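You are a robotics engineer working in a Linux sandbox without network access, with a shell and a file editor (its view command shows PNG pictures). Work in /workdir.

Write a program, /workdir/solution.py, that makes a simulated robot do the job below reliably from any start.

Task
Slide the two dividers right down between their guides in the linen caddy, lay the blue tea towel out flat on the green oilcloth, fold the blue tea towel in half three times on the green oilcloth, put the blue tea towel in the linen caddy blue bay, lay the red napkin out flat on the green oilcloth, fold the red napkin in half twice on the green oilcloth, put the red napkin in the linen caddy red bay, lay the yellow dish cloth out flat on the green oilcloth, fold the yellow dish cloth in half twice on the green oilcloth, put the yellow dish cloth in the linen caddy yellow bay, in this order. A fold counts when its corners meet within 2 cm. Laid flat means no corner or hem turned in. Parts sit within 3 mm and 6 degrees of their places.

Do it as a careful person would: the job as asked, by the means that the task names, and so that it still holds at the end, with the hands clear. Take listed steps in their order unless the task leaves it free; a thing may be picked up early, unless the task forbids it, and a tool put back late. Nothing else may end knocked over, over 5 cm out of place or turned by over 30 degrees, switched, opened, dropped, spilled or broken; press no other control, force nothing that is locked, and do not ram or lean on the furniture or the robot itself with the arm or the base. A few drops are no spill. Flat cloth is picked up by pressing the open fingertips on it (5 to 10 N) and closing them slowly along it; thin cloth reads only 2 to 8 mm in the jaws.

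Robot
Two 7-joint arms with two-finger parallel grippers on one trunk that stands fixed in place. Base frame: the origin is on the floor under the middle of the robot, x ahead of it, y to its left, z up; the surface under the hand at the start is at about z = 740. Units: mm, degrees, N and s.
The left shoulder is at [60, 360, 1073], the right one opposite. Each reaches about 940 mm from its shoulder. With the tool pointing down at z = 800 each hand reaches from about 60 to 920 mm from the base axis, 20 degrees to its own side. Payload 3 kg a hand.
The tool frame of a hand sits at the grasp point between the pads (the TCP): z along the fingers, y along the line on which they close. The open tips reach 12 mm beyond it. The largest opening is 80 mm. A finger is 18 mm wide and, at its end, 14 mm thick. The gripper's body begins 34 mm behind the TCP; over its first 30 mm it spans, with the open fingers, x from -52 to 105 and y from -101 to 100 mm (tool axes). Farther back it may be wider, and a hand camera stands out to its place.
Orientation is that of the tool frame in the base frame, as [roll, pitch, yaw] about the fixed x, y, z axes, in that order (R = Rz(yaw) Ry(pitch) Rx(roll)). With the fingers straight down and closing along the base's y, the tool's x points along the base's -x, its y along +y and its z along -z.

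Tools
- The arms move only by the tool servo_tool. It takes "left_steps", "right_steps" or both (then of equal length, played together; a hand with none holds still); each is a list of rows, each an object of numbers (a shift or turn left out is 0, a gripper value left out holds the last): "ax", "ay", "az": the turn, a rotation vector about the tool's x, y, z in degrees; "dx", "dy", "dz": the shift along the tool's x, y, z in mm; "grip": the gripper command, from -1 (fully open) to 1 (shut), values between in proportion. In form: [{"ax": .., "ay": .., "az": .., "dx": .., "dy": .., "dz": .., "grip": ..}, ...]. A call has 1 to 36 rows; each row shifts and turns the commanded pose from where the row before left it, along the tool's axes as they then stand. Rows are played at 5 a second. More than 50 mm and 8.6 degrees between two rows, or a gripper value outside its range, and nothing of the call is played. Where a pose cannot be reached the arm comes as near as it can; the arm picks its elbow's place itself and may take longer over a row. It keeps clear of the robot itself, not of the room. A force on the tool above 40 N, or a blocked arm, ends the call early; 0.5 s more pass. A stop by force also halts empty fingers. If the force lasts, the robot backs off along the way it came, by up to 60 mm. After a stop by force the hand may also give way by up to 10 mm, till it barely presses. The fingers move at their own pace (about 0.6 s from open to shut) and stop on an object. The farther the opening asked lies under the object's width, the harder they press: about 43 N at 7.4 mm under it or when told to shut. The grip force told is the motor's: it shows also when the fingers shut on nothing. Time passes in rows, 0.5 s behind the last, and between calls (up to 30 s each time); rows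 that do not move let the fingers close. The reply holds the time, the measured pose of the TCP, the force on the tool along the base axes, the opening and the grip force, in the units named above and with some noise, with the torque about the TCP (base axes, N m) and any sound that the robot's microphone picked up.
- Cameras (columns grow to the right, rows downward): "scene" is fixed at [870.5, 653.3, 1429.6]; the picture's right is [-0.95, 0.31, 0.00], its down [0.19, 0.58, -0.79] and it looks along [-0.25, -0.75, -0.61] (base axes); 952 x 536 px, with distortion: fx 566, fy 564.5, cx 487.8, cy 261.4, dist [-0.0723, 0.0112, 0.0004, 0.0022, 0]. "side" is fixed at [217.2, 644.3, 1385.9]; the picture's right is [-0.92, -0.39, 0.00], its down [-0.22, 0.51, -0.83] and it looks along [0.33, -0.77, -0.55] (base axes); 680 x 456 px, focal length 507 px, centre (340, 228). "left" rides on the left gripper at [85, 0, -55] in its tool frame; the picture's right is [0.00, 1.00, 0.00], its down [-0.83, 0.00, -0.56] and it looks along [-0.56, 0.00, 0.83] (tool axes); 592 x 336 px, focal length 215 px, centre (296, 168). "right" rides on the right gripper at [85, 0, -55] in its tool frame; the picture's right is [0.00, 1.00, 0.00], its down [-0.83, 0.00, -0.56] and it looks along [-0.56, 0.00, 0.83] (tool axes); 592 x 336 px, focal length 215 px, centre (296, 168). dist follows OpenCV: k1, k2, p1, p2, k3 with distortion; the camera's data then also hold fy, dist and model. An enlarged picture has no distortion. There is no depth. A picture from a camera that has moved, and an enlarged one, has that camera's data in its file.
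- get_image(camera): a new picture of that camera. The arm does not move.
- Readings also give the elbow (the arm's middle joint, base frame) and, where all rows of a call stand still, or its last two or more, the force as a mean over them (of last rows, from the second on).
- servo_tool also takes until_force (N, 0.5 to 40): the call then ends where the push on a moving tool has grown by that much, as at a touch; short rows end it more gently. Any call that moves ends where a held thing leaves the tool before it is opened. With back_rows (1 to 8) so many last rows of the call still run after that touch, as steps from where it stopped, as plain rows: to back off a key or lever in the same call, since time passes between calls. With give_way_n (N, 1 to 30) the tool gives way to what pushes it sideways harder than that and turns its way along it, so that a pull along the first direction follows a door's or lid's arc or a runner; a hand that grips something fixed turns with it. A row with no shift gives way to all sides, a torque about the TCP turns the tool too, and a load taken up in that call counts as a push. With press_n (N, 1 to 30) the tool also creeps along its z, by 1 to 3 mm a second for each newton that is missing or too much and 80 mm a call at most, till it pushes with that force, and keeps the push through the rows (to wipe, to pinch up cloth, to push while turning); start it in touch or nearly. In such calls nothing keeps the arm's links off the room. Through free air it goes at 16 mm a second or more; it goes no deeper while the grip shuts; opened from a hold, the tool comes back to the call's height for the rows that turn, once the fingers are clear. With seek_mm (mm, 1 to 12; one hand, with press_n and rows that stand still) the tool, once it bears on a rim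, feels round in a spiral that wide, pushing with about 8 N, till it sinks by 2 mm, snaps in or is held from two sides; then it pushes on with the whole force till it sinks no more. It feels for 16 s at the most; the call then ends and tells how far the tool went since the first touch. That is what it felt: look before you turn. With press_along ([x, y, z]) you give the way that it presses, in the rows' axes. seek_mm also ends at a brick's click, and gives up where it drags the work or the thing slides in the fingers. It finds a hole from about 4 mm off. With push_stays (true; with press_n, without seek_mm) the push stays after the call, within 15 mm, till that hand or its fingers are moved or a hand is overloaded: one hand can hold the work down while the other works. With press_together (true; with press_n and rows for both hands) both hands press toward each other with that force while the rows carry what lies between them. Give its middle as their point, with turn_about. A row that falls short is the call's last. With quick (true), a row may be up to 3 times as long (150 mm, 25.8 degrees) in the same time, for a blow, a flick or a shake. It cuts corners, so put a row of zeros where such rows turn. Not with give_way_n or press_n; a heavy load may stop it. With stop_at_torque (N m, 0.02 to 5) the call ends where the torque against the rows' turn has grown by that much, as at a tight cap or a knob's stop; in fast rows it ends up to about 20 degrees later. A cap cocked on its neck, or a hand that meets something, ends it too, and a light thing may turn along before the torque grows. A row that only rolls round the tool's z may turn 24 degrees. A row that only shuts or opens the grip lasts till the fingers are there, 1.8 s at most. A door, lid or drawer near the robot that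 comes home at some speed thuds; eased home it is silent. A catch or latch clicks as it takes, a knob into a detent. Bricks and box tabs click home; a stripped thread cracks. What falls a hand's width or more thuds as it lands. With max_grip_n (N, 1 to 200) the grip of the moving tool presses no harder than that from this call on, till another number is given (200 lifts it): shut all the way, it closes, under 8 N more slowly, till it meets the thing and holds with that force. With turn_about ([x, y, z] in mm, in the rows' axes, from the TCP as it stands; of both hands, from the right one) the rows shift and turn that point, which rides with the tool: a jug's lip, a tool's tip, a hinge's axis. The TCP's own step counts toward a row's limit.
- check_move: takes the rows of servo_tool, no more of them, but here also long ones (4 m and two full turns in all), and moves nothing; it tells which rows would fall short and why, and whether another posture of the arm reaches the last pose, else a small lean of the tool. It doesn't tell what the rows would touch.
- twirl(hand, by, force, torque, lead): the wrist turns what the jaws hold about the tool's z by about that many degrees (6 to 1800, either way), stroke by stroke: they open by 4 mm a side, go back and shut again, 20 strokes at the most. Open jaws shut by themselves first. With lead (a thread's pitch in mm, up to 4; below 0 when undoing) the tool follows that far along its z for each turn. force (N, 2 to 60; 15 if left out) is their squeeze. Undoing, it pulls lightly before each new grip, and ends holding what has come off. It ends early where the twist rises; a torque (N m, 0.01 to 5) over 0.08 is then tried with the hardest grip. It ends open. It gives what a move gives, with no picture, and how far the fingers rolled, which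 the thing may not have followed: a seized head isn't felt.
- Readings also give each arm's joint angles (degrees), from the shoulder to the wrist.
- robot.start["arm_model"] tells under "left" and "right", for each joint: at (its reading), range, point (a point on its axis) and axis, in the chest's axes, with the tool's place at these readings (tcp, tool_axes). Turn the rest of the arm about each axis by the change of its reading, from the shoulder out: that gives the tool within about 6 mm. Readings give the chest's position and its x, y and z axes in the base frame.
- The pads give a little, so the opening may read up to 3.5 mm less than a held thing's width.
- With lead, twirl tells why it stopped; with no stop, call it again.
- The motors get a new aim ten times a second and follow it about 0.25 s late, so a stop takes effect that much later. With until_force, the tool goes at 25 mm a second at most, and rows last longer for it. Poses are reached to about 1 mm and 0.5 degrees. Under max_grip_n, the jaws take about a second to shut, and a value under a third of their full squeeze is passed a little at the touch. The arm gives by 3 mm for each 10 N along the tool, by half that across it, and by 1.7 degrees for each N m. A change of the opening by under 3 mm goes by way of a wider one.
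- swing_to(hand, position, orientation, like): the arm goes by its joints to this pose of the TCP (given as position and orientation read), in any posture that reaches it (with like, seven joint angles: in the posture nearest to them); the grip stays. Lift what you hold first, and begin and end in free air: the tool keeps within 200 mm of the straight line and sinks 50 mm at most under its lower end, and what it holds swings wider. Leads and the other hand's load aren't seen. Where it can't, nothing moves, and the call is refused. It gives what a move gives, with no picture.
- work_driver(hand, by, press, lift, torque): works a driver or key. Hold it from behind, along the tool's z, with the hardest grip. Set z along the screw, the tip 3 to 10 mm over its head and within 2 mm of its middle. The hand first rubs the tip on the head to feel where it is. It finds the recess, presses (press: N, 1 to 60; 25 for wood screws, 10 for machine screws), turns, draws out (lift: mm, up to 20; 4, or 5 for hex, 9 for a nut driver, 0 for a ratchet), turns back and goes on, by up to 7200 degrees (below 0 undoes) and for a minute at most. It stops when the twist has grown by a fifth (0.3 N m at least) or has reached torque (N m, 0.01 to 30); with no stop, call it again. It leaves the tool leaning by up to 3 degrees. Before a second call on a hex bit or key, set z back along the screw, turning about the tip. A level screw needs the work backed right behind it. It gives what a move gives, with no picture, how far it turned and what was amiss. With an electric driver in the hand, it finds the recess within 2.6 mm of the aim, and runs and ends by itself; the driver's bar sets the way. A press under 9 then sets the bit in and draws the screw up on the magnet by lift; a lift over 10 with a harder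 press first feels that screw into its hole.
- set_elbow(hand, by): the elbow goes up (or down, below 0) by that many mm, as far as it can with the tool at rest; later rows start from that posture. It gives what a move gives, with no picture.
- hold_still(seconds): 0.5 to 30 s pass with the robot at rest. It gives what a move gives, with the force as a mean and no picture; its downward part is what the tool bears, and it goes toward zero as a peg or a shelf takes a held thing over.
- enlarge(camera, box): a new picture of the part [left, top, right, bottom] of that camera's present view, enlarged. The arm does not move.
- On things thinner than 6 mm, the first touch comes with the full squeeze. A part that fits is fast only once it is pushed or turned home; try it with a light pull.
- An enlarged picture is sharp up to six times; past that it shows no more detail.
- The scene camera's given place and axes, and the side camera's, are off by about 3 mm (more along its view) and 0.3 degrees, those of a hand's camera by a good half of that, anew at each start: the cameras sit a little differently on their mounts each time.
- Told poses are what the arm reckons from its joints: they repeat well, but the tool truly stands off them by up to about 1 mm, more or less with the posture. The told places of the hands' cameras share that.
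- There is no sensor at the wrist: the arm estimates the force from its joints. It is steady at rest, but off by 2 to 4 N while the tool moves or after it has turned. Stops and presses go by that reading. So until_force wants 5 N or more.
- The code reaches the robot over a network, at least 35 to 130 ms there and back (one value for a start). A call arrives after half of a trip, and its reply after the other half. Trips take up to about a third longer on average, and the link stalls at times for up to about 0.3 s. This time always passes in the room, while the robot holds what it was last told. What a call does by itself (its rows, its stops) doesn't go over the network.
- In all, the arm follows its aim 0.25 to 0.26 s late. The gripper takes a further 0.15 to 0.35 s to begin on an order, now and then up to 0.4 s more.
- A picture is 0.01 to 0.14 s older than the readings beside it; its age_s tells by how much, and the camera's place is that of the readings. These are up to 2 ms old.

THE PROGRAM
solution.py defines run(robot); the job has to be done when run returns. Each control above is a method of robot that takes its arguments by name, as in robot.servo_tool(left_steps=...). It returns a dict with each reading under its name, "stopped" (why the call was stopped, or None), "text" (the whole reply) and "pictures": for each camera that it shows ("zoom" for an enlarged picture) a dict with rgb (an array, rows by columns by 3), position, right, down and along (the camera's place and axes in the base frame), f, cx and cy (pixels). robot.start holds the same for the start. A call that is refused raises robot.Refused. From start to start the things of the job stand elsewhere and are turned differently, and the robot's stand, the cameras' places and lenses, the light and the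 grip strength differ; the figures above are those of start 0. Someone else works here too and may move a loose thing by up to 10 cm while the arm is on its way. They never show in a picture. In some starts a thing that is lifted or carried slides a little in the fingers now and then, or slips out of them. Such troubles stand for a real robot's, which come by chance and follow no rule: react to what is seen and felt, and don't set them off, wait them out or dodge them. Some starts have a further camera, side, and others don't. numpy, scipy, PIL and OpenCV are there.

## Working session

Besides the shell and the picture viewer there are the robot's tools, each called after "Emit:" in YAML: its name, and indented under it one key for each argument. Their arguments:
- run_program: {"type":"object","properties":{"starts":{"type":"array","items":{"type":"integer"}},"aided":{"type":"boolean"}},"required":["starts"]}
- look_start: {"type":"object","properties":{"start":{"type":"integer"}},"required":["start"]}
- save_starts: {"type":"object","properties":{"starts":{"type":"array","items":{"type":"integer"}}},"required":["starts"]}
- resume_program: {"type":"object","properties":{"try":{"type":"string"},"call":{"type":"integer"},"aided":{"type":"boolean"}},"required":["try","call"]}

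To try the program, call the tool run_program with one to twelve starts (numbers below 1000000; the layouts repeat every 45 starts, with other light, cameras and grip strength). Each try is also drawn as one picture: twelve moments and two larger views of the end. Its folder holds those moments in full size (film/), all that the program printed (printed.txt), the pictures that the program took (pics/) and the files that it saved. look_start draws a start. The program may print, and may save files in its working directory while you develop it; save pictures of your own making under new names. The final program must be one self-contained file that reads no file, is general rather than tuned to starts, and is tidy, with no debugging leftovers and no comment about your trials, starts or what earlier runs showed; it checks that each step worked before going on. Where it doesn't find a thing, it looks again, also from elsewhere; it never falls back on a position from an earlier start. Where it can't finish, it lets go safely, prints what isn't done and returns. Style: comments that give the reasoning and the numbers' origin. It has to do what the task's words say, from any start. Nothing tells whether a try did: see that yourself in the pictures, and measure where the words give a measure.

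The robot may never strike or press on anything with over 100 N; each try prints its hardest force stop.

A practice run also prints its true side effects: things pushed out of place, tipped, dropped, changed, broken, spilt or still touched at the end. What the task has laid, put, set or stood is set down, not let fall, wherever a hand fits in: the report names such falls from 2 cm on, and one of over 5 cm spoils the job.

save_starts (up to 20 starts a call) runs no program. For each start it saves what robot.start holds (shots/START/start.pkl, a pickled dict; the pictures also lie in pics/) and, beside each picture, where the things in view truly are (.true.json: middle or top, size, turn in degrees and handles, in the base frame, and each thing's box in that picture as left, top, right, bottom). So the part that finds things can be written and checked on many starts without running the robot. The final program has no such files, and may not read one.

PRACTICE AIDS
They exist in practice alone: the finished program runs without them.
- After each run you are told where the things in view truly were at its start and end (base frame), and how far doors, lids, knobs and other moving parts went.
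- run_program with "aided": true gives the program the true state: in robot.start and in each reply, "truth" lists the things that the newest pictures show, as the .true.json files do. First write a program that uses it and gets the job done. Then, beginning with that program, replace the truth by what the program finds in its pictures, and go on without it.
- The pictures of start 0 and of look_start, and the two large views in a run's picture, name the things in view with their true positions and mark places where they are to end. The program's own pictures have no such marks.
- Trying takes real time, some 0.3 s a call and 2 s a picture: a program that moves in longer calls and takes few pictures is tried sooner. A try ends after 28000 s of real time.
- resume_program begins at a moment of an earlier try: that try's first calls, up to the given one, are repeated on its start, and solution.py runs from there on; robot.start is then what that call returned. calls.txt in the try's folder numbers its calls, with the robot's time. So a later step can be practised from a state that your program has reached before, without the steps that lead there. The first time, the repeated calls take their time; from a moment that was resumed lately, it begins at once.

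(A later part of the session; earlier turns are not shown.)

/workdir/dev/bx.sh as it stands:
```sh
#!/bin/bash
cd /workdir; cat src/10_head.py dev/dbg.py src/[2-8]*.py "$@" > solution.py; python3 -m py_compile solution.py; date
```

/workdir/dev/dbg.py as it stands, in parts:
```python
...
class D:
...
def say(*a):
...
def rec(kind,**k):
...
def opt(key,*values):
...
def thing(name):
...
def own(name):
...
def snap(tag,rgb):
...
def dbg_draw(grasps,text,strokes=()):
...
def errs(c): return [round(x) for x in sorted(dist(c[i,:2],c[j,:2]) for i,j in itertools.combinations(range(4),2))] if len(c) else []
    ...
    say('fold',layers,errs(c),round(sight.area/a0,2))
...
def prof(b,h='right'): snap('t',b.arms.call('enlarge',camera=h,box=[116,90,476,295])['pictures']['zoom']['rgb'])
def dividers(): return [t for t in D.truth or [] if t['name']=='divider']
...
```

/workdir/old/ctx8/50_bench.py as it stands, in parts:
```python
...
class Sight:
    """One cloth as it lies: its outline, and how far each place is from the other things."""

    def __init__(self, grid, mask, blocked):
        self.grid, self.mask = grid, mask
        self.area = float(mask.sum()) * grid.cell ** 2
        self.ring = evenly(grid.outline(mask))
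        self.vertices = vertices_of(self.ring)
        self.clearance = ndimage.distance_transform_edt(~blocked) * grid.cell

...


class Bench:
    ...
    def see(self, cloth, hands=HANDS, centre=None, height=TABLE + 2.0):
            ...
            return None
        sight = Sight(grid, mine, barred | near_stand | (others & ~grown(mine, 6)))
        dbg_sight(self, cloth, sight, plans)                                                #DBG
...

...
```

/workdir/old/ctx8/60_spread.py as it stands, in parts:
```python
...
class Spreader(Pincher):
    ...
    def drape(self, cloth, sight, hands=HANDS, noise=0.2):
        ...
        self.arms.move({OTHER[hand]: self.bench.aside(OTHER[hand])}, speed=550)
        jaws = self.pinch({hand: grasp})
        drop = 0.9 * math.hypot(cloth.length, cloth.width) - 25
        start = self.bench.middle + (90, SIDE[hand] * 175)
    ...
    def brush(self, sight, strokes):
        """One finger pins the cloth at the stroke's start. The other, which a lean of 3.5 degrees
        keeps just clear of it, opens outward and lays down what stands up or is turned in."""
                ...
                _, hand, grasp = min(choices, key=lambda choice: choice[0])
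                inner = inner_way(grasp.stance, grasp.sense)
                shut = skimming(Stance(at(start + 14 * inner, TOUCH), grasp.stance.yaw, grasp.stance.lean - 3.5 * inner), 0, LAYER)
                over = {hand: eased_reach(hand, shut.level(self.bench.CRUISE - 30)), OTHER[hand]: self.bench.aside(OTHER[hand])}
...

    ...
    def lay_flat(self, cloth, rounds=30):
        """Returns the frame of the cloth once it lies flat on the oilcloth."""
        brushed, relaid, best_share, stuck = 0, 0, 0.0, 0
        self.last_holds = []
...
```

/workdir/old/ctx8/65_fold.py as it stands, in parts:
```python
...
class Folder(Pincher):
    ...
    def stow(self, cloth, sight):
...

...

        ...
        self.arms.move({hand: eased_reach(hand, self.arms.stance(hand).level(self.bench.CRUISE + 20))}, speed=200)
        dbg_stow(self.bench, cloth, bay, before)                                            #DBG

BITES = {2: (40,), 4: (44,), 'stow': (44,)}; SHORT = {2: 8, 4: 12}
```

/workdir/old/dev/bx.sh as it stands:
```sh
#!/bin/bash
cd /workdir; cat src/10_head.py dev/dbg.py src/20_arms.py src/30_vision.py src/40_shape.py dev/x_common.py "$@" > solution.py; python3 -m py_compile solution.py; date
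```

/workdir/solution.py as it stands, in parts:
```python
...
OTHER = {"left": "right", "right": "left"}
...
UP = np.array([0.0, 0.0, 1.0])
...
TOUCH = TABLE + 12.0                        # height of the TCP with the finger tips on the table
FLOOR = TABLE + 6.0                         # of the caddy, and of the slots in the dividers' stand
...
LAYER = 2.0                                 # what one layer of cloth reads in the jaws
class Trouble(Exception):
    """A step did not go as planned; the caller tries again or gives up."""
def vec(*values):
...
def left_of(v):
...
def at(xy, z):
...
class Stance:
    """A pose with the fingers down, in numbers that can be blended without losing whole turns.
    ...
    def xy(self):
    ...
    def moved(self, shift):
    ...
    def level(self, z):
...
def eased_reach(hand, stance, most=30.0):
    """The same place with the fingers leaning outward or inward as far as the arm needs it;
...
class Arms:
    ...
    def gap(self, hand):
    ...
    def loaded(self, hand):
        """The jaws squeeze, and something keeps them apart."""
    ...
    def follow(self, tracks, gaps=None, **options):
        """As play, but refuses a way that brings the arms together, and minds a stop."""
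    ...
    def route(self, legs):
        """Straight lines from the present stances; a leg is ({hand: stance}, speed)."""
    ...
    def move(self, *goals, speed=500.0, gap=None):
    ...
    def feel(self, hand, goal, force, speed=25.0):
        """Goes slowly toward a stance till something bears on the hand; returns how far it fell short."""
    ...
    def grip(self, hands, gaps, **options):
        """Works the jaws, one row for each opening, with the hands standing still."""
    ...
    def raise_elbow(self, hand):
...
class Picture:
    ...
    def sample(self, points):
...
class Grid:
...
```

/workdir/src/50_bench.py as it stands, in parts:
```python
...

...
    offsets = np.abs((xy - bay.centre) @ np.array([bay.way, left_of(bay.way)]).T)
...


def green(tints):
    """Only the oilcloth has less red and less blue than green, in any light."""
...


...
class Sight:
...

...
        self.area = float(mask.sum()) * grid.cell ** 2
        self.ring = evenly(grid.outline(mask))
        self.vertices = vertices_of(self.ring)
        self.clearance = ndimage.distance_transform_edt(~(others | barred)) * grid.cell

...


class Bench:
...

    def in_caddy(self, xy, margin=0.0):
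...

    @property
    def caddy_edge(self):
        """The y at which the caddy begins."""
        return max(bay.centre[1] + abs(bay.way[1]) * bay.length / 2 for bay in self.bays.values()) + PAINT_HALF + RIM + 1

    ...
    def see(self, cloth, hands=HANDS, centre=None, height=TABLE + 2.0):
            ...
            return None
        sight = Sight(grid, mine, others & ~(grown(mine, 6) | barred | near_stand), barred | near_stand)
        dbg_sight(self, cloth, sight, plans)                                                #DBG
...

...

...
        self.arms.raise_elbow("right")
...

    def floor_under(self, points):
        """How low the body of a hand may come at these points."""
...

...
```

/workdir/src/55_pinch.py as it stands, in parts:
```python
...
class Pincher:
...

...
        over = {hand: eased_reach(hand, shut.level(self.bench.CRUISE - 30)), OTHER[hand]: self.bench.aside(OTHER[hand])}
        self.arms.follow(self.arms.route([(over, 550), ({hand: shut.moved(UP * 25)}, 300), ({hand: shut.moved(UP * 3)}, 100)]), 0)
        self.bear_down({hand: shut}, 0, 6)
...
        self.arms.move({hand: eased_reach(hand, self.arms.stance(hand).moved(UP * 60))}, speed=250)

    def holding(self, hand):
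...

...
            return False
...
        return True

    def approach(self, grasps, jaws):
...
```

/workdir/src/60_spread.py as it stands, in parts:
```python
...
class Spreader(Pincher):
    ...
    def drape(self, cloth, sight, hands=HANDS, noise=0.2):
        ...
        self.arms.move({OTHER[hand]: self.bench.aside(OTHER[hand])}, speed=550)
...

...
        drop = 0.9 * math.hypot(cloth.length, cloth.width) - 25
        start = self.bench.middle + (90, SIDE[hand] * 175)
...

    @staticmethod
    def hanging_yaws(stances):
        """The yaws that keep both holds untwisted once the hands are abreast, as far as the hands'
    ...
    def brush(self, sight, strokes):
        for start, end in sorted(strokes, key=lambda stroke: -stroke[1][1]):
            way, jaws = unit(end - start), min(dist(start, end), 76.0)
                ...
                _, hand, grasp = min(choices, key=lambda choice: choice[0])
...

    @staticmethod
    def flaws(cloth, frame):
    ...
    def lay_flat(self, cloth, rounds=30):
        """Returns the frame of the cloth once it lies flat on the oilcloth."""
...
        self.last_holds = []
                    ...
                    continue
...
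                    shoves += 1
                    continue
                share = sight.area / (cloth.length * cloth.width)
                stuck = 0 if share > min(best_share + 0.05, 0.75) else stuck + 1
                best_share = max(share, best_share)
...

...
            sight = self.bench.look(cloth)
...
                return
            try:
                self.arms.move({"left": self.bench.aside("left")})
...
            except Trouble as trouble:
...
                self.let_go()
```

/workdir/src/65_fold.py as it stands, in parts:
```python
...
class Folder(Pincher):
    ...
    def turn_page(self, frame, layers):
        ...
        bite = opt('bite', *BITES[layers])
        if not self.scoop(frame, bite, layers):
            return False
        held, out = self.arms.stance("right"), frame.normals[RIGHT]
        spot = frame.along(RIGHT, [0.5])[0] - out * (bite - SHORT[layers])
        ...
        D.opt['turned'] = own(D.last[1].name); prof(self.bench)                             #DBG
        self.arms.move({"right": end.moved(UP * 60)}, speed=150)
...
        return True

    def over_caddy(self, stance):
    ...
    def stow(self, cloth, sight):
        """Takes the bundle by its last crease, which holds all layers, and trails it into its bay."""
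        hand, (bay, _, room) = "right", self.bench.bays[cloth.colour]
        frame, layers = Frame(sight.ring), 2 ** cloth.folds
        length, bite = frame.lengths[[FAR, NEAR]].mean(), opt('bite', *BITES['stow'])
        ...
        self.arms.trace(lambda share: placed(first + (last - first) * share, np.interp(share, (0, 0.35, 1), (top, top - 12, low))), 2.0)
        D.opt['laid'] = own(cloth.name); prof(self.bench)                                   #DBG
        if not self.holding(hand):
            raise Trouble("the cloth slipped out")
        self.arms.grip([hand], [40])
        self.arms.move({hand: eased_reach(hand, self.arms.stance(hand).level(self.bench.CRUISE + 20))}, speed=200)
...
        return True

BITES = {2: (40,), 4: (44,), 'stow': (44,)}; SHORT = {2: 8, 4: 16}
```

```bash
cd /workdir; python3 dev/an50.py 050
```

```text
start0 35DROP y7(z770 e-0,-1,1 p-13 r6 0.82) g45.0 pass5.5 y10(z763 e-1,0,5 p-0 r91 0.83) g5.2 down4.6 S[0.2 0.2 -0.2] 124DROP y17(z770 e-0,-1,2 p-14 r8 0.78) g45.0 pass5.5 y20(z763 e-1,1,4 p-0 r90 0.96) g5.2 down3.7 S[-0.7 -0.7 -1.2] DONE193
start16 28DROP y6(z776 e2,2,0 p-15 r169 0.71) g45.3 pass5.6 y9(z763 e1,1,1 p0 r91 0.93) g5.6 down-0.3 S[0.2 -0.2 -0.7] !an edge is not where it was expected y17(z763 e2,1,1 p-0 r90 0.96) g5.6 144DROP y19(z770 e3,-0,-1 p-13 r170 0.78) g45.3 pass5.6 y22(z763 e2,0,0 p0 r90 0.96) g5.6 down0.1 S[0.2 0.2 -0.2] DONE214
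start21 14DROP y4(z769 e-0,-0,-7 p-1 r90 0.17) y5(z769 e21,-38,-11 p3 r83 -0.09) y6(z769 e-14,-61,-12 p-20 r32 0.00) !the divider that slipped was not fou down-0.8 S[2.7 2.2 1.7] 74DROP y14(z766 e-1,1,-4 p12 r2 0.87) g45.2 pass6.5 y17(z0 e378,-89,761 p0 r91 0.97) g5.7 down-2.9 S[2.7 2.2 2.2] DONE137
start27 16DROP y4(z789 e-0,2,-3 p-12 r91 0.48) g5.3 y6(z763 e-0,4,-1 p-1 r90 0.98) g5.3 down-2.4 S[0.2 -0.2 -0.7] 82DROP y13(z789 e-1,3,-4 p-14 r92 0.53) g5.3 y15(z763 e-0,4,-0 p-0 r90 0.98) g5.3 SLIP y16(z763 e1,4,2 p-1 r90 0.98) y17(z763 e-0,4,0 p-1 r90 0.97) g5.3 down31.4 y21(z763 e-1,4,1 p-0 r90 0.97) g5.3 down0.4 S[-0.2 -0.7 -1.2] DONE187
start34 21DROP y5(z769 e0,-2,-6 p-14 r2 0.83) g45.4 pass5.7 y8(z0 e330,-86,759 p-1 r91 0.79) g5.5 down-3.5 S[1.2 1.7 1.2] 104DROP y14(z772 e-1,2,-3 p17 r6 0.74) NUDGE116 y15(z772 e-1,2,-3 p17 r7 0.76) NUDGE137 y16(z773 e-0,1,-5 p16 r7 0.78) NUDGE153 y17(z774 e0,1,-6 p16 r6 0.79) NUDGE170 y18(z774 e-2,1,-3 p18 r2 0.76) g44.8 pass5.7 y21(z763 e-0,1,-4 p-0 r91 0.88) g5.5 down-4.8 S[1.2 1.2 0.7] DONE246
start37 20DROP y5(z769 e3,0,-4 p-14 r171 0.45) g45.6 pass6.2 y8(z0 e330,-90,759 p-0 r90 0.97) g5.6 down-3.9 S[1.7 1.7 0.7] 109DROP y15(z770 e2,1,-6 p-13 r8 0.80) g45.4 pass6.2 y18(z763 e3,2,-4 p-0 r90 0.98) g5.7 down-4.5 S[1.2 1.2 1.2] DONE181
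start7 18DROP y4(z779 e-3,-1,-1 p9 r178 0.76) g44.7 pass5.4 y7(z763 e-2,-1,-2 p0 r90 0.97) g5.4 down-2. S[1.2 1.7 0.7] 101DROP y13(z780 e-3,-0,-2 p-18 r169 0.74) g45.3 pass5.7 y16(z763 e-2,-2,0 p0 r90 0.98) g5.4 down-0.1 S[1.2 1.2 0.7] DONE176
start8 29DROP y7(z769 e-1,-2,-3 p-13 r5 0.86) g45.2 pass5.6 y10(z763 e-1,-2,-1 p0 r90 0.97) g5.6 down-0.9 S[0.7 0.7 0.2] 118DROP y16(z789 e-3,-2,-6 p-13 r93 0.44) g5.6 y18(z763 e-1,-1,-2 p0 r90 0.99) g5.6 down-2.1 S[0.2 0.2 -0.2] DONE170
```

```bash
cd /workdir && cp src/*.py old/ctx8/ && python3 - <<'E'
p='src/50_bench.py'; s=open(p).read()
s=s.replace('''    """One cloth as it lies: its outline, and how far each place is from the other things."""

    def __init__(self, grid, mask, blocked):
        self.grid, self.mask = grid, mask
''','''    """One cloth as it lies: its outline, where other cloths are, and how far each place is from
    anything else."""

    def __init__(self, grid, mask, others, barred):
        self.grid, self.mask, self.others = grid, mask, grid.xy[others]
''')
s=s.replace("ndimage.distance_transform_edt(~blocked)","ndimage.distance_transform_edt(~(others | barred))")
s=s.replace("Sight(grid, mine, barred | near_stand | (others & ~grown(mine, 6)))","Sight(grid, mine, others & ~(grown(mine, 6) | barred | near_stand), barred | near_stand)")
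s=s.replace('''    def in_caddy(self, xy, margin=0.0):
        inside = False
        for bay in self.bays.values():
            offsets = np.abs((xy - bay.centre) @ np.array([bay.way, left_of(bay.way)]).T)
            inside = inside | (offsets < vec(bay.length / 2, PAINT_HALF) + RIM + margin).all(-1)
        return inside
''','''    def in_caddy(self, xy, margin=0.0):
        return np.any([in_bay(bay, xy, RIM + margin) for bay in self.bays.values()], axis=0)
''')
s=s.replace('''def green(tints):''','''def in_bay(bay, xy, margin=0.0):
    offsets = np.abs((xy - bay.centre) @ np.array([bay.way, left_of(bay.way)]).T)
    return (offsets < vec(bay.length / 2, PAINT_HALF) + margin).all(-1)


def green(tints):''')
s=s.replace('''    def floor_under(self''','''    def astray_in_caddy(self, cloth):
        """Where the cloth shows in and round the caddy, apart from its own bay, whose paint has its colour."""
        bay = self.bays[cloth.colour]
        self.arms.move({"right": eased_reach("right", viewpoint(bay.centre + (0, 10), 340, 90))}, gap=80)
        self.arms.raise_elbow("right")
        grid = Grid(bay.centre + (0, 20), (230, 150))
        picture = self.zoom("right", grid.corners(FLOOR + 40))
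        snap('b', picture.rgb)                                                              #DBG
        colours, seen = picture.sample(grid.points(FLOOR + 40))
        seen &= (grid.xy[..., 0] > self.table_edge + 25) & ~in_bay(bay, grid.xy, 6)
        return grid, opened(painted(tint(cv2.GaussianBlur(colours, (0, 0), 1.0)) - self.white["right"])[cloth.colour] & seen, 4)

    def floor_under(self''')
open(p,'w').write(s)

p='src/55_pinch.py'; s=open(p).read()
s=s.replace('''    def holding(self, hand):
        return 0.9 < self.arms.gap(hand) < 25
''','''    def stroke(self, hand, start, stance, sense, reach, thickness=LAYER):
        """One finger pins the cloth behind `start`. The other, which a lean of 3.5 degrees keeps just
        clear of it, opens outward by `reach` and lays down what stands up or is turned in."""
        inner = inner_way(stance, sense)
        shut = skimming(Stance(at(start + 14 * inner, TOUCH), stance.yaw, stance.lean - 3.5 * inner), 0, thickness)
        over = {hand: eased_reach(hand, shut.level(self.bench.CRUISE - 30)), OTHER[hand]: self.bench.aside(OTHER[hand])}
        self.arms.follow(self.arms.route([(over, 550), ({hand: shut.moved(UP * 25)}, 300), ({hand: shut.moved(UP * 3)}, 100)]), 0)
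        self.bear_down({hand: shut}, 0, 6)
        self.work_jaws({hand: sense}, 0, np.r_[np.linspace(0, reach, int(reach / 7) + 2)[1:], reach, reach])
        self.arms.move({hand: eased_reach(hand, self.arms.stance(hand).moved(UP * 60))}, speed=250)

    def holding(self, hand):
        return self.arms.loaded(hand) and self.arms.gap(hand) < 40

    def make_room(self, cloth, sight):
        """If another cloth reaches into the room that this one and the fingers need, the shut left
        fingers press on its tip and slide it off to the left. Tells whether that was needed."""
        limit = self.bench.middle[1] + cloth.length / 2 + 26
        others = sight.others[(sight.others[:, 1] < limit) & (np.abs(sight.others[:, 0] - self.bench.middle[0]) < self.bench.half[0] - 20)]
        if len(others) < 60:
            return False
        tip = others[others[:, 1] < others[:, 1].min() + 24].mean(0)
        tip = others[np.linalg.norm(others - tip, axis=1).argmin()]
        stance = Stance(at(tip, TOUCH), -90)
        dbg_draw({'left': stance}, 'shove')                                                 #DBG
        self.arms.move({"left": stance.level(self.bench.CRUISE)}, {"left": stance.moved(UP * 25)}, gap=0)
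        self.arms.feel("left", stance.moved(-UP * 3), 5)
        pressing = self.arms.stance("left").moved(-UP * 1.0)
        self.arms.move({"left": pressing.moved(vec(0, limit + 45 - tip[1]))}, speed=120)
        return True
''')
open(p,'w').write(s)

p='src/60_spread.py'; s=open(p).read()
a=s.index('''        """One finger pins the cloth at the stroke's start.'''); b=s.index("        for start, end in sorted(strokes")
s=s[:a]+s[b:]
a=s.index("                inner = inner_way(grasp.stance, grasp.sense)\n                shut ="); b=s.index("    @staticmethod\n    def flaws")
s=s[:a]+"                self.stroke(hand, start, grasp.stance, grasp.sense, jaws)\n\n"+s[b:]
s=s.replace('''        jaws = self.pinch({hand: grasp})
        drop = 0.9''','''        self.trail(cloth, hand, grasp, self.pinch({hand: grasp}))

    def trail(self, cloth, hand, grasp, jaws):
        drop = 0.9''')
s=s.replace('''                share = sight.area / (cloth.length * cloth.width)
''','''                if shoves < 5 and self.make_room(cloth, sight):
                    shoves += 1
                    continue
                share = sight.area / (cloth.length * cloth.width)
''')
s=s.replace("brushed, relaid, best_share, stuck = 0, 0, 0.0, 0","brushed, relaid, best_share, stuck, shoves = 0, 0, 0.0, 0, 0")
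s+='''
    def rescue(self, cloth):
        """Takes a cloth that has fallen into the caddy back to the oilcloth: by a part that shows in
        another bay, else from its own. The fingers keep clear of the dividers and walls."""
        for shift in (0, 40, -40, 0, 20):
            sight = self.bench.look(cloth)
            if sight and sight.area > 0.07 * cloth.length * cloth.width and sight.room(sight.ring.mean(0)) > 40:
                return
            try:
                self.arms.move({"left": self.bench.aside("left")})
                grid, mask = self.bench.astray_in_caddy(cloth)
                depth = ndimage.distance_transform_edt(mask)
                depth *= np.any([in_bay(bay, grid.xy, vec(-18, -42)) for bay in self.bench.bays.values()], axis=0)
                place = (grid.xy[np.unravel_index(depth.argmax(), depth.shape)] if depth.max() > 12
                         else self.bench.bays[cloth.colour].centre + (0, shift))
                stance = eased_reach("right", Stance(at(place, FLOOR + 12)))
                self.arms.move({"right": eased_reach("right", stance.moved(UP * 110))}, {"right": stance.moved(UP * 55)}, gap=66)
                self.arms.feel("right", stance, 10)
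                self.arms.grip(["right"], [50, 35, 20, 0, 0])
                say('rescue', place, depth.max(), self.arms.stance('right').spot, self.arms.gap('right'))   #DBG
                if self.holding("right"):
                    self.trail(cloth, "right", Grasp(stance, 66, 1, 0), JAWS)
            except Trouble as trouble:
                say('RESCUE', trouble)                                                      #DBG
                self.let_go()
'''
open(p,'w').write(s)

p='src/65_fold.py'; s=open(p).read()
s=s.replace('''        self.arms.move({"right": end.moved(UP * 60)}, speed=150)
        return True
''','''        self.arms.move({"right": end.moved(UP * 60)}, speed=150)
        dbg_turned(self.bench, frame)                                                       #DBG
        # Its corners may be left standing.
        for corner, way in zip(frame.along(RIGHT, (0, 1)), (left_of(out), -left_of(out))):
            self.stroke("right", corner + way * 18 - out * (bite + 8), Stance(end.spot, end.yaw), 1, bite + 12, 2 * layers * LAYER)
        return True
''')
s=s.replace('''        hand, (bay, _, room) = "right", self.bench.bays[cloth.colour]
''','''        hand, (bay, _, room) = "right", self.bench.bays[cloth.colour]
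''')
s=s.replace('''        dbg_stow(self.bench, cloth, bay, before)                                            #DBG
''','''        astray = self.bench.astray_in_caddy(cloth)[1].sum()
        dbg_stow(self.bench, cloth, bay, before, astray)                                    #DBG
        if astray > 1500:
            raise Trouble(f"the {cloth.name} hangs out of its bay")
''')
s=s.replace('''        D.opt['laid'] = own(cloth.name); prof(self.bench)                                   #DBG
        self.arms.grip([hand], [40])''','''        D.opt['laid'] = own(cloth.name); prof(self.bench)                                   #DBG
        if not self.holding(hand):
            raise Trouble("the cloth slipped out")
        self.arms.grip([hand], [40])''')
s=s.replace("SHORT = {2: 8, 4: 12}","SHORT = {2: 8, 4: 16}")
s=s.replace('''        if not self.scoop(frame, bite, layers):
            raise Trouble("the pinch missed")
        hanging''','''        if not self.scoop(frame, bite, layers):
            return False
        hanging''')
s=s.replace('''            raise Trouble(f"the {cloth.name} hangs out of its bay")
''','''            raise Trouble(f"the {cloth.name} hangs out of its bay")
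        return True
''')
open(p,'w').write(s)

p='dev/dbg.py'; s=open(p).read()
a=s.index("def dbg_stow("); b=s.index("def prof(")
s=s[:a]+'''def dbg_stow(b,cloth,bay,before,astray):
    o=dict(D.opt); c=own(cloth.name)
    rec('stow',name=cloth.colour,opt=o,before=before,after=c,errs0=errs(before),errs=errs(c),bay=bay,truth=thing(cloth.name),astray=astray); say('stow',errs(before),errs(c),astray)
def dbg_turned(b,F):
    p=F.along(RIGHT,[0.5])[0]; snap('u',b.zoom('left',[[p[0]+x,p[1]+y,755] for x in (-100,100) for y in (-30,150)]).rgb); D.opt['preswept']=own(D.last[1].name); D.opt['pretop']=thing(D.last[1].name)['top_z']
'''+s[b:]
open(p,'w').write(s)
E
cat > src/80_job.py <<'E'


# ---------------------------------------------------------------------------------------------
# The job
# ---------------------------------------------------------------------------------------------

def put_away(bench, cloth, attempts=8):
    """Lays one cloth flat, folds it and stows it; whatever spoils a fold starts it over."""
    spreader, folder = Spreader(bench), Folder(bench)
    for _ in range(attempts):
        sight = spreader.lay_flat(cloth, ROUNDS)
        rec('flat', name=cloth.colour)                                                      #DBG
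        folded = False
        try:
            folder.fold(cloth, sight)
            folded = True
            for _ in range(3):
                bench.find_bays([cloth.colour])
                sight = bench.look(cloth)
                if sight and folder.stow(cloth, sight):
                    return
        except Trouble as trouble:
            say('REDO', trouble); rec('redo', name=cloth.colour, why=str(trouble), opt=D.opt)   #DBG
            folder.let_go()
            if folded:
                spreader.rescue(cloth)
    raise Trouble(f"the {cloth.name} could not be folded neatly")
E
cat > dev/e20.py <<'E'
def stash(b,sp,cloth):
    a=b.arms; b.withdraw(); s=b.see(cloth)
    if s is None: return
    c=s.grid.xy[s.mask].mean(0); a.move({'left':b.aside('left')}); s=Stance(at(c,760)); g={'right':Grasp(s,80,0,0)}; sp.approach(g,80); sp.close(g,80,8)
    q=b.bays[cloth.colour][0]; E=lambda z:{'right':eased_reach('right',Stance(at(q,z)))}; a.move({'right':s.level(1080)},E(1080),E(850)); a.grip(['right'],[80])
def main(robot):
    b=Bench(robot); sp=Spreader(b); D.truth=robot.start.get('truth'); b.find_oilcloth(); say('oil',b.middle,b.half,b.white)
    b.arms.move({'left':b.aside('left')}); b.find_bays(); Fitter(b).fit_both(); say('DONE dividers')
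    for cloth in CLOTHS:
        try:
            if D.t>TMAX: break
            put_away(b,cloth,ATT)
        except Trouble as e:
            say('GIVEUP',e); rec('giveup',name=cloth.colour,why=str(e),opt=D.opt)
            try: sp.let_go(); stash(b,sp,cloth)
            except Trouble as e: say('STASH',e); sp.let_go()
    b.withdraw()
TMAX=850; ROUNDS=14; ATT=1
def run(robot):
    try: main(robot)
    except Exception: say(traceback.format_exc())
E
dev/bx.sh dev/e20.py; cat dev/fake.py | head -40; cat dev/an34.py dev/an25.py dev/looks.py; python3 -m pyflakes solution.py 2>/dev/null | head
```

```text
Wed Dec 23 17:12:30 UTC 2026
"""Smoke test of solution.py against a fake robot that moves as told and draws stored plans on the table."""
import sys,os,pickle,json,glob,numpy as np,cv2,shutil
from scipy.spatial.transform import Rotation as Ro
sys.path.insert(0,'/workdir'); d=f'/tmp/fk_start{sys.argv[1]}'; shutil.rmtree(d,ignore_errors=True); os.makedirs(d); os.chdir(d)
import solution as S
class Robot:
    class Refused(Exception): pass
    def __init__(s,n,looks):
        s.start=pickle.load(open(f'/workdir/shots/{n}/start.pkl','rb')); s.st={k:v for k,v in s.start.items() if k!='pictures'}
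        s.truth=sum([json.load(open(f))['things'] for f in glob.glob(f'/workdir/shots/{n}/pics/*.true.json')],[]); s.start['truth']=s.truth; s.looks=looks; s.k=0
        o=[t for t in s.truth if t['name']=='green oilcloth'][0]; s.O=np.array(o.get('centre',o.get('top'))[:2]); s.a=S.Arms(s); s.a.state=s.st
    def reply(s):
        s.st['time_s']+=2; return dict(s.st,stopped=None,truth=s.truth,text='')
    def servo_tool(s,**k):
        for h in ('left','right'):
            for r in k.get(h+'_steps',[]):
                R=Ro.from_euler('xyz',s.st[h+'_orientation'],degrees=True); d=np.array([r.get('dx',0),r.get('dy',0),r['dz']]); t=np.array([r.get('ax',0),r.get('ay',0),r.get('az',0)])
                m=3 if k.get('quick') else 1; assert np.linalg.norm(d)<=50*m and np.linalg.norm(t)<=8.6*m,(d,t); assert not(k.get('quick') and k.get('press_n'))
                s.st[h+'_position']=list(s.st[h+'_position']+R.apply(d)); s.st[h+'_orientation']=list((R*Ro.from_rotvec(t,degrees=True)).as_euler('xyz',degrees=True))
                s.st[h+'_joint angles']=[0]*6+[S.roll_of(h,s.a.stance(h))]
                if 'grip' in r:
                    assert -1<=r['grip']<=1; g=max(2,40*(1-r['grip'])); s.k+=h=='left' and g>75>s.st[h+'_finger_gap']; s.st[h+'_finger_gap']=g
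        return s.reply()
    def swing_to(s,**k): return s.reply()
    def hold_still(s,**k): return s.reply()
    def get_image(s,camera): return dict(pictures={camera:s.start['pictures'][camera]},truth=s.truth)
    def enlarge(s,camera,box):
        d=pickle.load(open(s.looks[s.k%len(s.looks)],'rb')); plan=cv2.imdecode(d['plans'][-(camera=='right')],1); c=S.hand_camera(s.a.stance(camera))
        z=min(592/(box[2]-box[0]),336/(box[3]-box[1])); f=215*z; cx=296+(296-(box[0]+box[2])/2)*z; cy=168+(168-(box[1]+box[3])/2)*z
        v,u=np.indices((336,592))+0.5; r=np.stack([(u-cx)/f,(v-cy)/f,u*0+1],-1)@c.axes; p=c.position+r*((741-c.position[2])/r[...,2:])
        m=(p[...,1::-1]-(d['origin']-d['O']+s.O)[::-1]).astype(np.float32); rgb=cv2.remap(plan,m,None,1,borderValue=(130,105,90))
        return dict(pictures={'zoom':dict(rgb=rgb,position=c.position,right=c.axes[0],down=c.axes[1],along=c.axes[2],f=f,cx=cx,cy=cy)},truth=s.truth)
n=int(sys.argv[1]); S.run(Robot(n,sorted(glob.glob(f'/workdir/runs/{sys.argv[3]}/look*.pkl'))[1:]))
print(''.join(l[:170].rstrip()+'\n' for l in open('log.txt').readlines()[-int(sys.argv[2]):]))
import json,sys,glob,re,numpy as np
for d in sorted(glob.glob(f'runs/{sys.argv[1]}_start*'),key=lambda d:int(d.split('start')[1])):
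    out={}
    for l in open(d+'/rec.jsonl'):
        r=json.loads(l); n=r.get('name'); o=r.get('opt',{})
        if r['kind']=='look' and not any(x[0]=='F' for x in out.get(n,[])[-9:] if x.startswith('FLAT')) :
            a=o.get('act','').rstrip('0123456789.')[:1]+('+' if o.get('way',0)>0 else '-' if o.get('way',0)<0 else '')+('!' if 'trouble' in o else '')
            out.setdefault(n,[]).append(f"{a}{r['share']*100:.0f}")
        if r['kind']=='flat': out[n].append(f"FLAT{r['dt']:.0f}s")
        if r['kind']=='fold': out[n].append(f"|M{r['layers']}:{r['errs'][1] if r['layers']==1 else r['errs'][-1]}")
        if r['kind']=='stow': out[n].append(f"|S:{r['errs'][-1]}")
        if r['kind']=='giveup': out.setdefault(n,[]).append('|X '+r['why'].replace('the ','')[-26:])
    for n,v in out.items(): print(d.split('start')[1],n[0],' '.join(v))
import json,sys,glob,numpy as np
I=lambda x:str(np.round(x).astype(int).tolist()).replace(' ','')
for f in sorted(glob.glob(f'runs/{sys.argv[1]}_start*/rec.jsonl')):
  for l in open(f):
    r=json.loads(l); o=r.get('opt',{})
    if r['kind'] in('fold','stow') and (len(sys.argv)<3 or str(r.get('layers','s')) in sys.argv[2]):
        print(r['kind'],r['call'],r['errs'],{k:v for k,v in o.items() if k not in('shut','up','laid','brink','turned','span','top','act')},I(o['span'][1:]) if 'span' in o else '')
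        print('  before',I(r['before']))
        for k in ('shut','up','brink','laid','turned'):
            if k in o: print('  ',k,I(o[k]))
        print('  after',I(r['after']), I(r.get('l1',0)))
#!/usr/bin/env python3
"""looks.py run width tag starts... : one row per start"""
import sys,glob,cv2,numpy as np
run,w,tag=sys.argv[1],int(sys.argv[2]),sys.argv[3]; rows=[]; cols=int(2000//w)
for s in sys.argv[4:]:
    s,_,rng=s.partition(':'); fs=sorted(glob.glob(f'runs/{run}_start{s}/v*_{tag}.jpg'))
    if rng: a,b=map(int,rng.split('-')); fs=[f for f in fs if a<=int(f.split('/v')[-1][:3])<=b]
    ims=[]
    for f in fs:
        im=cv2.imread(f); im=cv2.resize(im,(w,int(im.shape[0]*w/im.shape[1])),interpolation=cv2.INTER_AREA); cv2.putText(im,s+':'+f.split('/v')[-1][:3].lstrip('0'),(2,12),0,0.4,(0,255,255)); ims.append(im)
    for i in range(0,len(ims),cols):
        r=ims[i:i+cols]; H=max(x.shape[0] for x in r); rows.append(np.hstack([np.pad(x,((0,H-x.shape[0]),(0,0),(0,0))) for x in r]))
W=max(r.shape[1] for r in rows); cv2.imwrite('view/a.png',np.vstack([np.pad(r,((0,0),(0,W-r.shape[1]),(0,0))) for r in rows]))
```

```bash
cd /workdir && wc -l src/*.py dev/e20.py dev/dbg.py dev/an34.py && cat dev/e20.py && cat dev/dbg.py && cat dev/bx.sh
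```

```text
   116 src/10_head.py
   201 src/20_arms.py
   139 src/30_vision.py
   168 src/40_shape.py
   250 src/50_bench.py
   445 src/52_caddy.py
   202 src/55_pinch.py
   310 src/60_spread.py
   193 src/65_fold.py
    27 src/80_job.py
    21 dev/e20.py
    78 dev/dbg.py
    13 dev/an34.py
  2163 total
def stash(b,sp,cloth):
    a=b.arms; b.withdraw(); s=b.see(cloth)
    if s is None: return
    c=s.grid.xy[s.mask].mean(0); a.move({'left':b.aside('left')}); s=Stance(at(c,760)); g={'right':Grasp(s,80,0,0)}; sp.approach(g,80); sp.close(g,80,8)
    q=b.bays[cloth.colour][0]; E=lambda z:{'right':eased_reach('right',Stance(at(q,z)))}; a.move({'right':s.level(1080)},E(1080),E(850)); a.grip(['right'],[80])
def main(robot):
    b=Bench(robot); sp=Spreader(b); D.truth=robot.start.get('truth'); b.find_oilcloth(); say('oil',b.middle,b.half,b.white)
    b.arms.move({'left':b.aside('left')}); b.find_bays(); Fitter(b).fit_both(); say('DONE dividers')
    for cloth in CLOTHS:
        try:
            if D.t>TMAX: break
            put_away(b,cloth,ATT)
        except Trouble as e:
            say('GIVEUP',e); rec('giveup',name=cloth.colour,why=str(e),opt=D.opt)
            try: sp.let_go(); stash(b,sp,cloth)
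            except Trouble as e: say('STASH',e); sp.let_go()
    b.withdraw()
TMAX=850; ROUNDS=14; ATT=1
def run(robot):
    try: main(robot)
    except Exception: say(traceback.format_exc())
import os, re, time, json, pickle, traceback
np.set_printoptions(precision=1,suppress=True,linewidth=200)
class D:
    truth=None; t0=time.time(); k=0; t=0; n=0; log=None; opt={}; last=None; frame=None
    start=int((re.findall(r'start(\d+)',os.getcwd()) or [0])[-1]); rng=np.random.default_rng([start,int((re.findall(r'runs/(\d+)',os.getcwd()) or [0])[-1])])
def say(*a):
    if D.log is None: D.log=open('log.txt','w',buffering=1)
    print(f'[{D.n} t={D.t:.0f} r={time.time()-D.t0:.0f}]',*a,file=D.log)
def rec(kind,**k):
    with open('rec.jsonl','a') as f: f.write(json.dumps(dict(kind=kind,call=D.n,t=D.t,pic=D.k,**k),default=lambda x:np.asarray(x).tolist())+'\n')
def opt(key,*values):
    D.opt[key]=values[D.rng.integers(len(values))]; return D.opt[key]
def dbg_call(arms,tool,reply):
    D.n+=1; D.t=reply.get('time_s',D.t)
    if 'truth' in reply: D.truth=reply['truth']
    s=reply.get('stopped')
    if s and 'as much as' not in s: say('STOP',tool,re.sub(r'stopped in |; the comm.*|\(the readings.*','',s)[:110],*[np.round(reply.get(h+k)).astype(int).tolist() for h in HANDS for k in ('_position','_joint angles')])
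    if tool=='servo_tool':
        for k,v in reply.items():
            if 'short' in k or 'sound' in k or 'heard' in k: say('NOTE',k,str(v)[:160])
def thing(name):
    t=[t for t in D.truth or [] if t['name']==name]; return t[0] if t else None
def own(name):
    t=thing(name); return np.zeros((0,3)) if t is None else np.array(t['own_corners'])
def tell(name):
    t=thing(name)
    return '' if t is None else f"own {[[int(x) for x in c] for c in t['own_corners']]} open {t['lies_open']} top {t['top_z']}".replace(', ',',')
def snap(tag,rgb):
    D.k+=1; cv2.imwrite(f'v{D.k:03d}_{tag}.jpg',np.ascontiguousarray(rgb[:,:,::-1]),[cv2.IMWRITE_JPEG_QUALITY,90])
def dbg_sight(bench,cloth,sight,plans):
    D.last=(bench,cloth,sight,plans,thing(cloth.name)); D.frame=None; share=sight.area/cloth.length/cloth.width
    say('look',D.k+1,f'{share:.2f}',tell(cloth.name)); rec('look',name=cloth.colour,share=share,truth=thing(cloth.name),opt=D.opt); D.opt={}
def dbg_frame(frame,flaws):
    D.frame=frame; rec('frame',lengths=frame.lengths,corners=frame.corners,missing=frame.missing(frame.corners),dents=[frame.dent(k)[0] for k in range(4)],skew=frame.skew,flaws=len(flaws))
def dbg_draw(grasps,text,strokes=()):
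    bench,cloth,s,plans,truth=D.last; g=s.grid; im=plans[0].copy(); px=lambda q:tuple(int(x) for x in g.cells(q[:2])[::-1]); D.opt['act']=text
    cv2.polylines(im,[np.int32([px(q) for q in s.ring])],True,(255,255,0),1)
    if D.frame is not None: cv2.polylines(im,[np.int32([px(q) for q in D.frame.corners])],True,(255,255,255),1)
    else:
        for v in s.vertices: cv2.putText(im,f'{v.angle:.0f}',px(v.xy-inward(v)*16+vec(5,-10)),0,0.6,(255,255,255) if squareness(v)<0.5 else (0,255,0),1+(squareness(v)>0.5))
    for c in truth['own_corners'] if truth else []: cv2.circle(im,px(c),5,(0,255,255) if c[2]<747 else (255,128,0),-1)
    for h,p in grasps.items():
        p=getattr(p,'stance',p); d=left_of(toward(p.yaw)); cv2.line(im,px(p.xy-d*20),px(p.xy+d*20),(255,0,255) if h=='left' else (255,0,0),4)
    for f in strokes: cv2.arrowedLine(im,px(f[-2]),px(f[-1]),(0,255,0),2)
    cv2.putText(im,f'{s.area/cloth.length/cloth.width:.2f} {text}',(150,26),0,0.9,(255,255,255),2); snap('look',im)
    pickle.dump(dict(plans=[cv2.imencode('.jpg',p,[1,95])[1] for p in plans],ring=s.ring,origin=g.origin,truth=truth,O=bench.middle,name=cloth.name),open(f'look{D.k:03d}.pkl','wb'))
def closeup(b,sight,tag):
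    lo,hi=sight.ring.min(0)-15,sight.ring.max(0)+15
    for h in HANDS: snap(tag,b.zoom(h,[[x,y,745] for x in (lo[0],hi[0]) for y in (lo[1],hi[1])]).rgb)
def tipshot(b,hands):
    for h in hands: snap('t',b.arms.call('enlarge',camera=h,box=[146,120,446,290])['pictures']['zoom']['rgb'])
def errs(c): return [round(x) for x in sorted(dist(c[i,:2],c[j,:2]) for i,j in itertools.combinations(range(4),2))] if len(c) else []
def sideshot(b,hand,hanging):
    p=b.arms.stance(hand).spot; snap('s',b.zoom(OTHER[hand],[p+(x,y,z) for x in (-70,70) for y in (-70,70) for z in (0,-hanging-30)]).rgb)
def dbg_fold(b,cloth,sight,F,layers,o,before,a0):
    G=Frame(sight.ring); D.frame=G; closeup(b,sight,'f'); c=own(cloth.name)
    rec('fold',name=cloth.colour,layers=layers,opt=o,before=before,after=c,errs=errs(c),l0=F.lengths,l1=G.lengths,c0=F.corners,c1=G.corners,ratio=sight.area/a0,missing=G.missing(G.corners),top=thing(cloth.name)['top_z'])
    say('fold',layers,errs(c),round(sight.area/a0,2))
def dbg_stow(b,cloth,bay,before,astray):
    o=dict(D.opt); c=own(cloth.name)
    rec('stow',name=cloth.colour,opt=o,before=before,after=c,errs0=errs(before),errs=errs(c),bay=bay,truth=thing(cloth.name),astray=astray); say('stow',errs(before),errs(c),astray)
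def dbg_turned(b,F):
    p=F.along(RIGHT,[0.5])[0]; snap('u',b.zoom('left',[[p[0]+x,p[1]+y,755] for x in (-100,100) for y in (-30,150)]).rgb); D.opt['preswept']=own(D.last[1].name); D.opt['pretop']=thing(D.last[1].name)['top_z']
def prof(b,h='right'): snap('t',b.arms.call('enlarge',camera=h,box=[116,90,476,295])['pictures']['zoom']['rgb'])
def dividers(): return [t for t in D.truth or [] if t['name']=='divider']
def dbg_stray(pictures,evidence,pose,score,area):
    ims=[]
    for p,e in zip(pictures,evidence):
        im=p.rgb.copy(); m=p.silhouette(block(pose[:3],(93,23,3),*pose[3:])); im[m&~(cv2.erode(m.astype(np.uint8),disc(1))>0)]=(0,255,0); ims.append(np.vstack([im,np.dstack([np.uint8(127+127*e)]*3)]))
    snap('y',np.hstack(ims)); t=min(dividers(),key=lambda t:dist(t['centre'],pose[:3]),default=None)
    say('stray',D.k,pose,f'{score:.0f}/{area:.0f}={score/max(area,1):.2f}',t and (np.round(t['centre']),t.get('size'),t.get('turn_deg',t.get('turn'))))
    pickle.dump(dict(p=[(p.__dict__) for p in pictures],e=evidence),open(f'stray{D.k:03d}.pkl','wb'))
D.drops=0
def dbg_drop(f,legs,view):
    if D.drops<=0 or getattr(D,'dropped',None)==len(f.filled): return
    if not legs or D.rng.random()<0.55:
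        D.drops-=1; D.dropped=len(f.filled); tr=f.arms.route(legs+[({'right':view},200)])['right']; k=D.rng.integers(3 if legs else 0,len(tr)); say('DROP at',tr[k].spot)
        f.arms.play({'right':tr[:k+2]},[0]*k+[22]*len(tr[k:k+2])); raise Trouble('dropped on purpose')
#!/bin/bash
cd /workdir; cat src/10_head.py dev/dbg.py src/[2-8]*.py "$@" > solution.py; python3 -m py_compile solution.py; date
```

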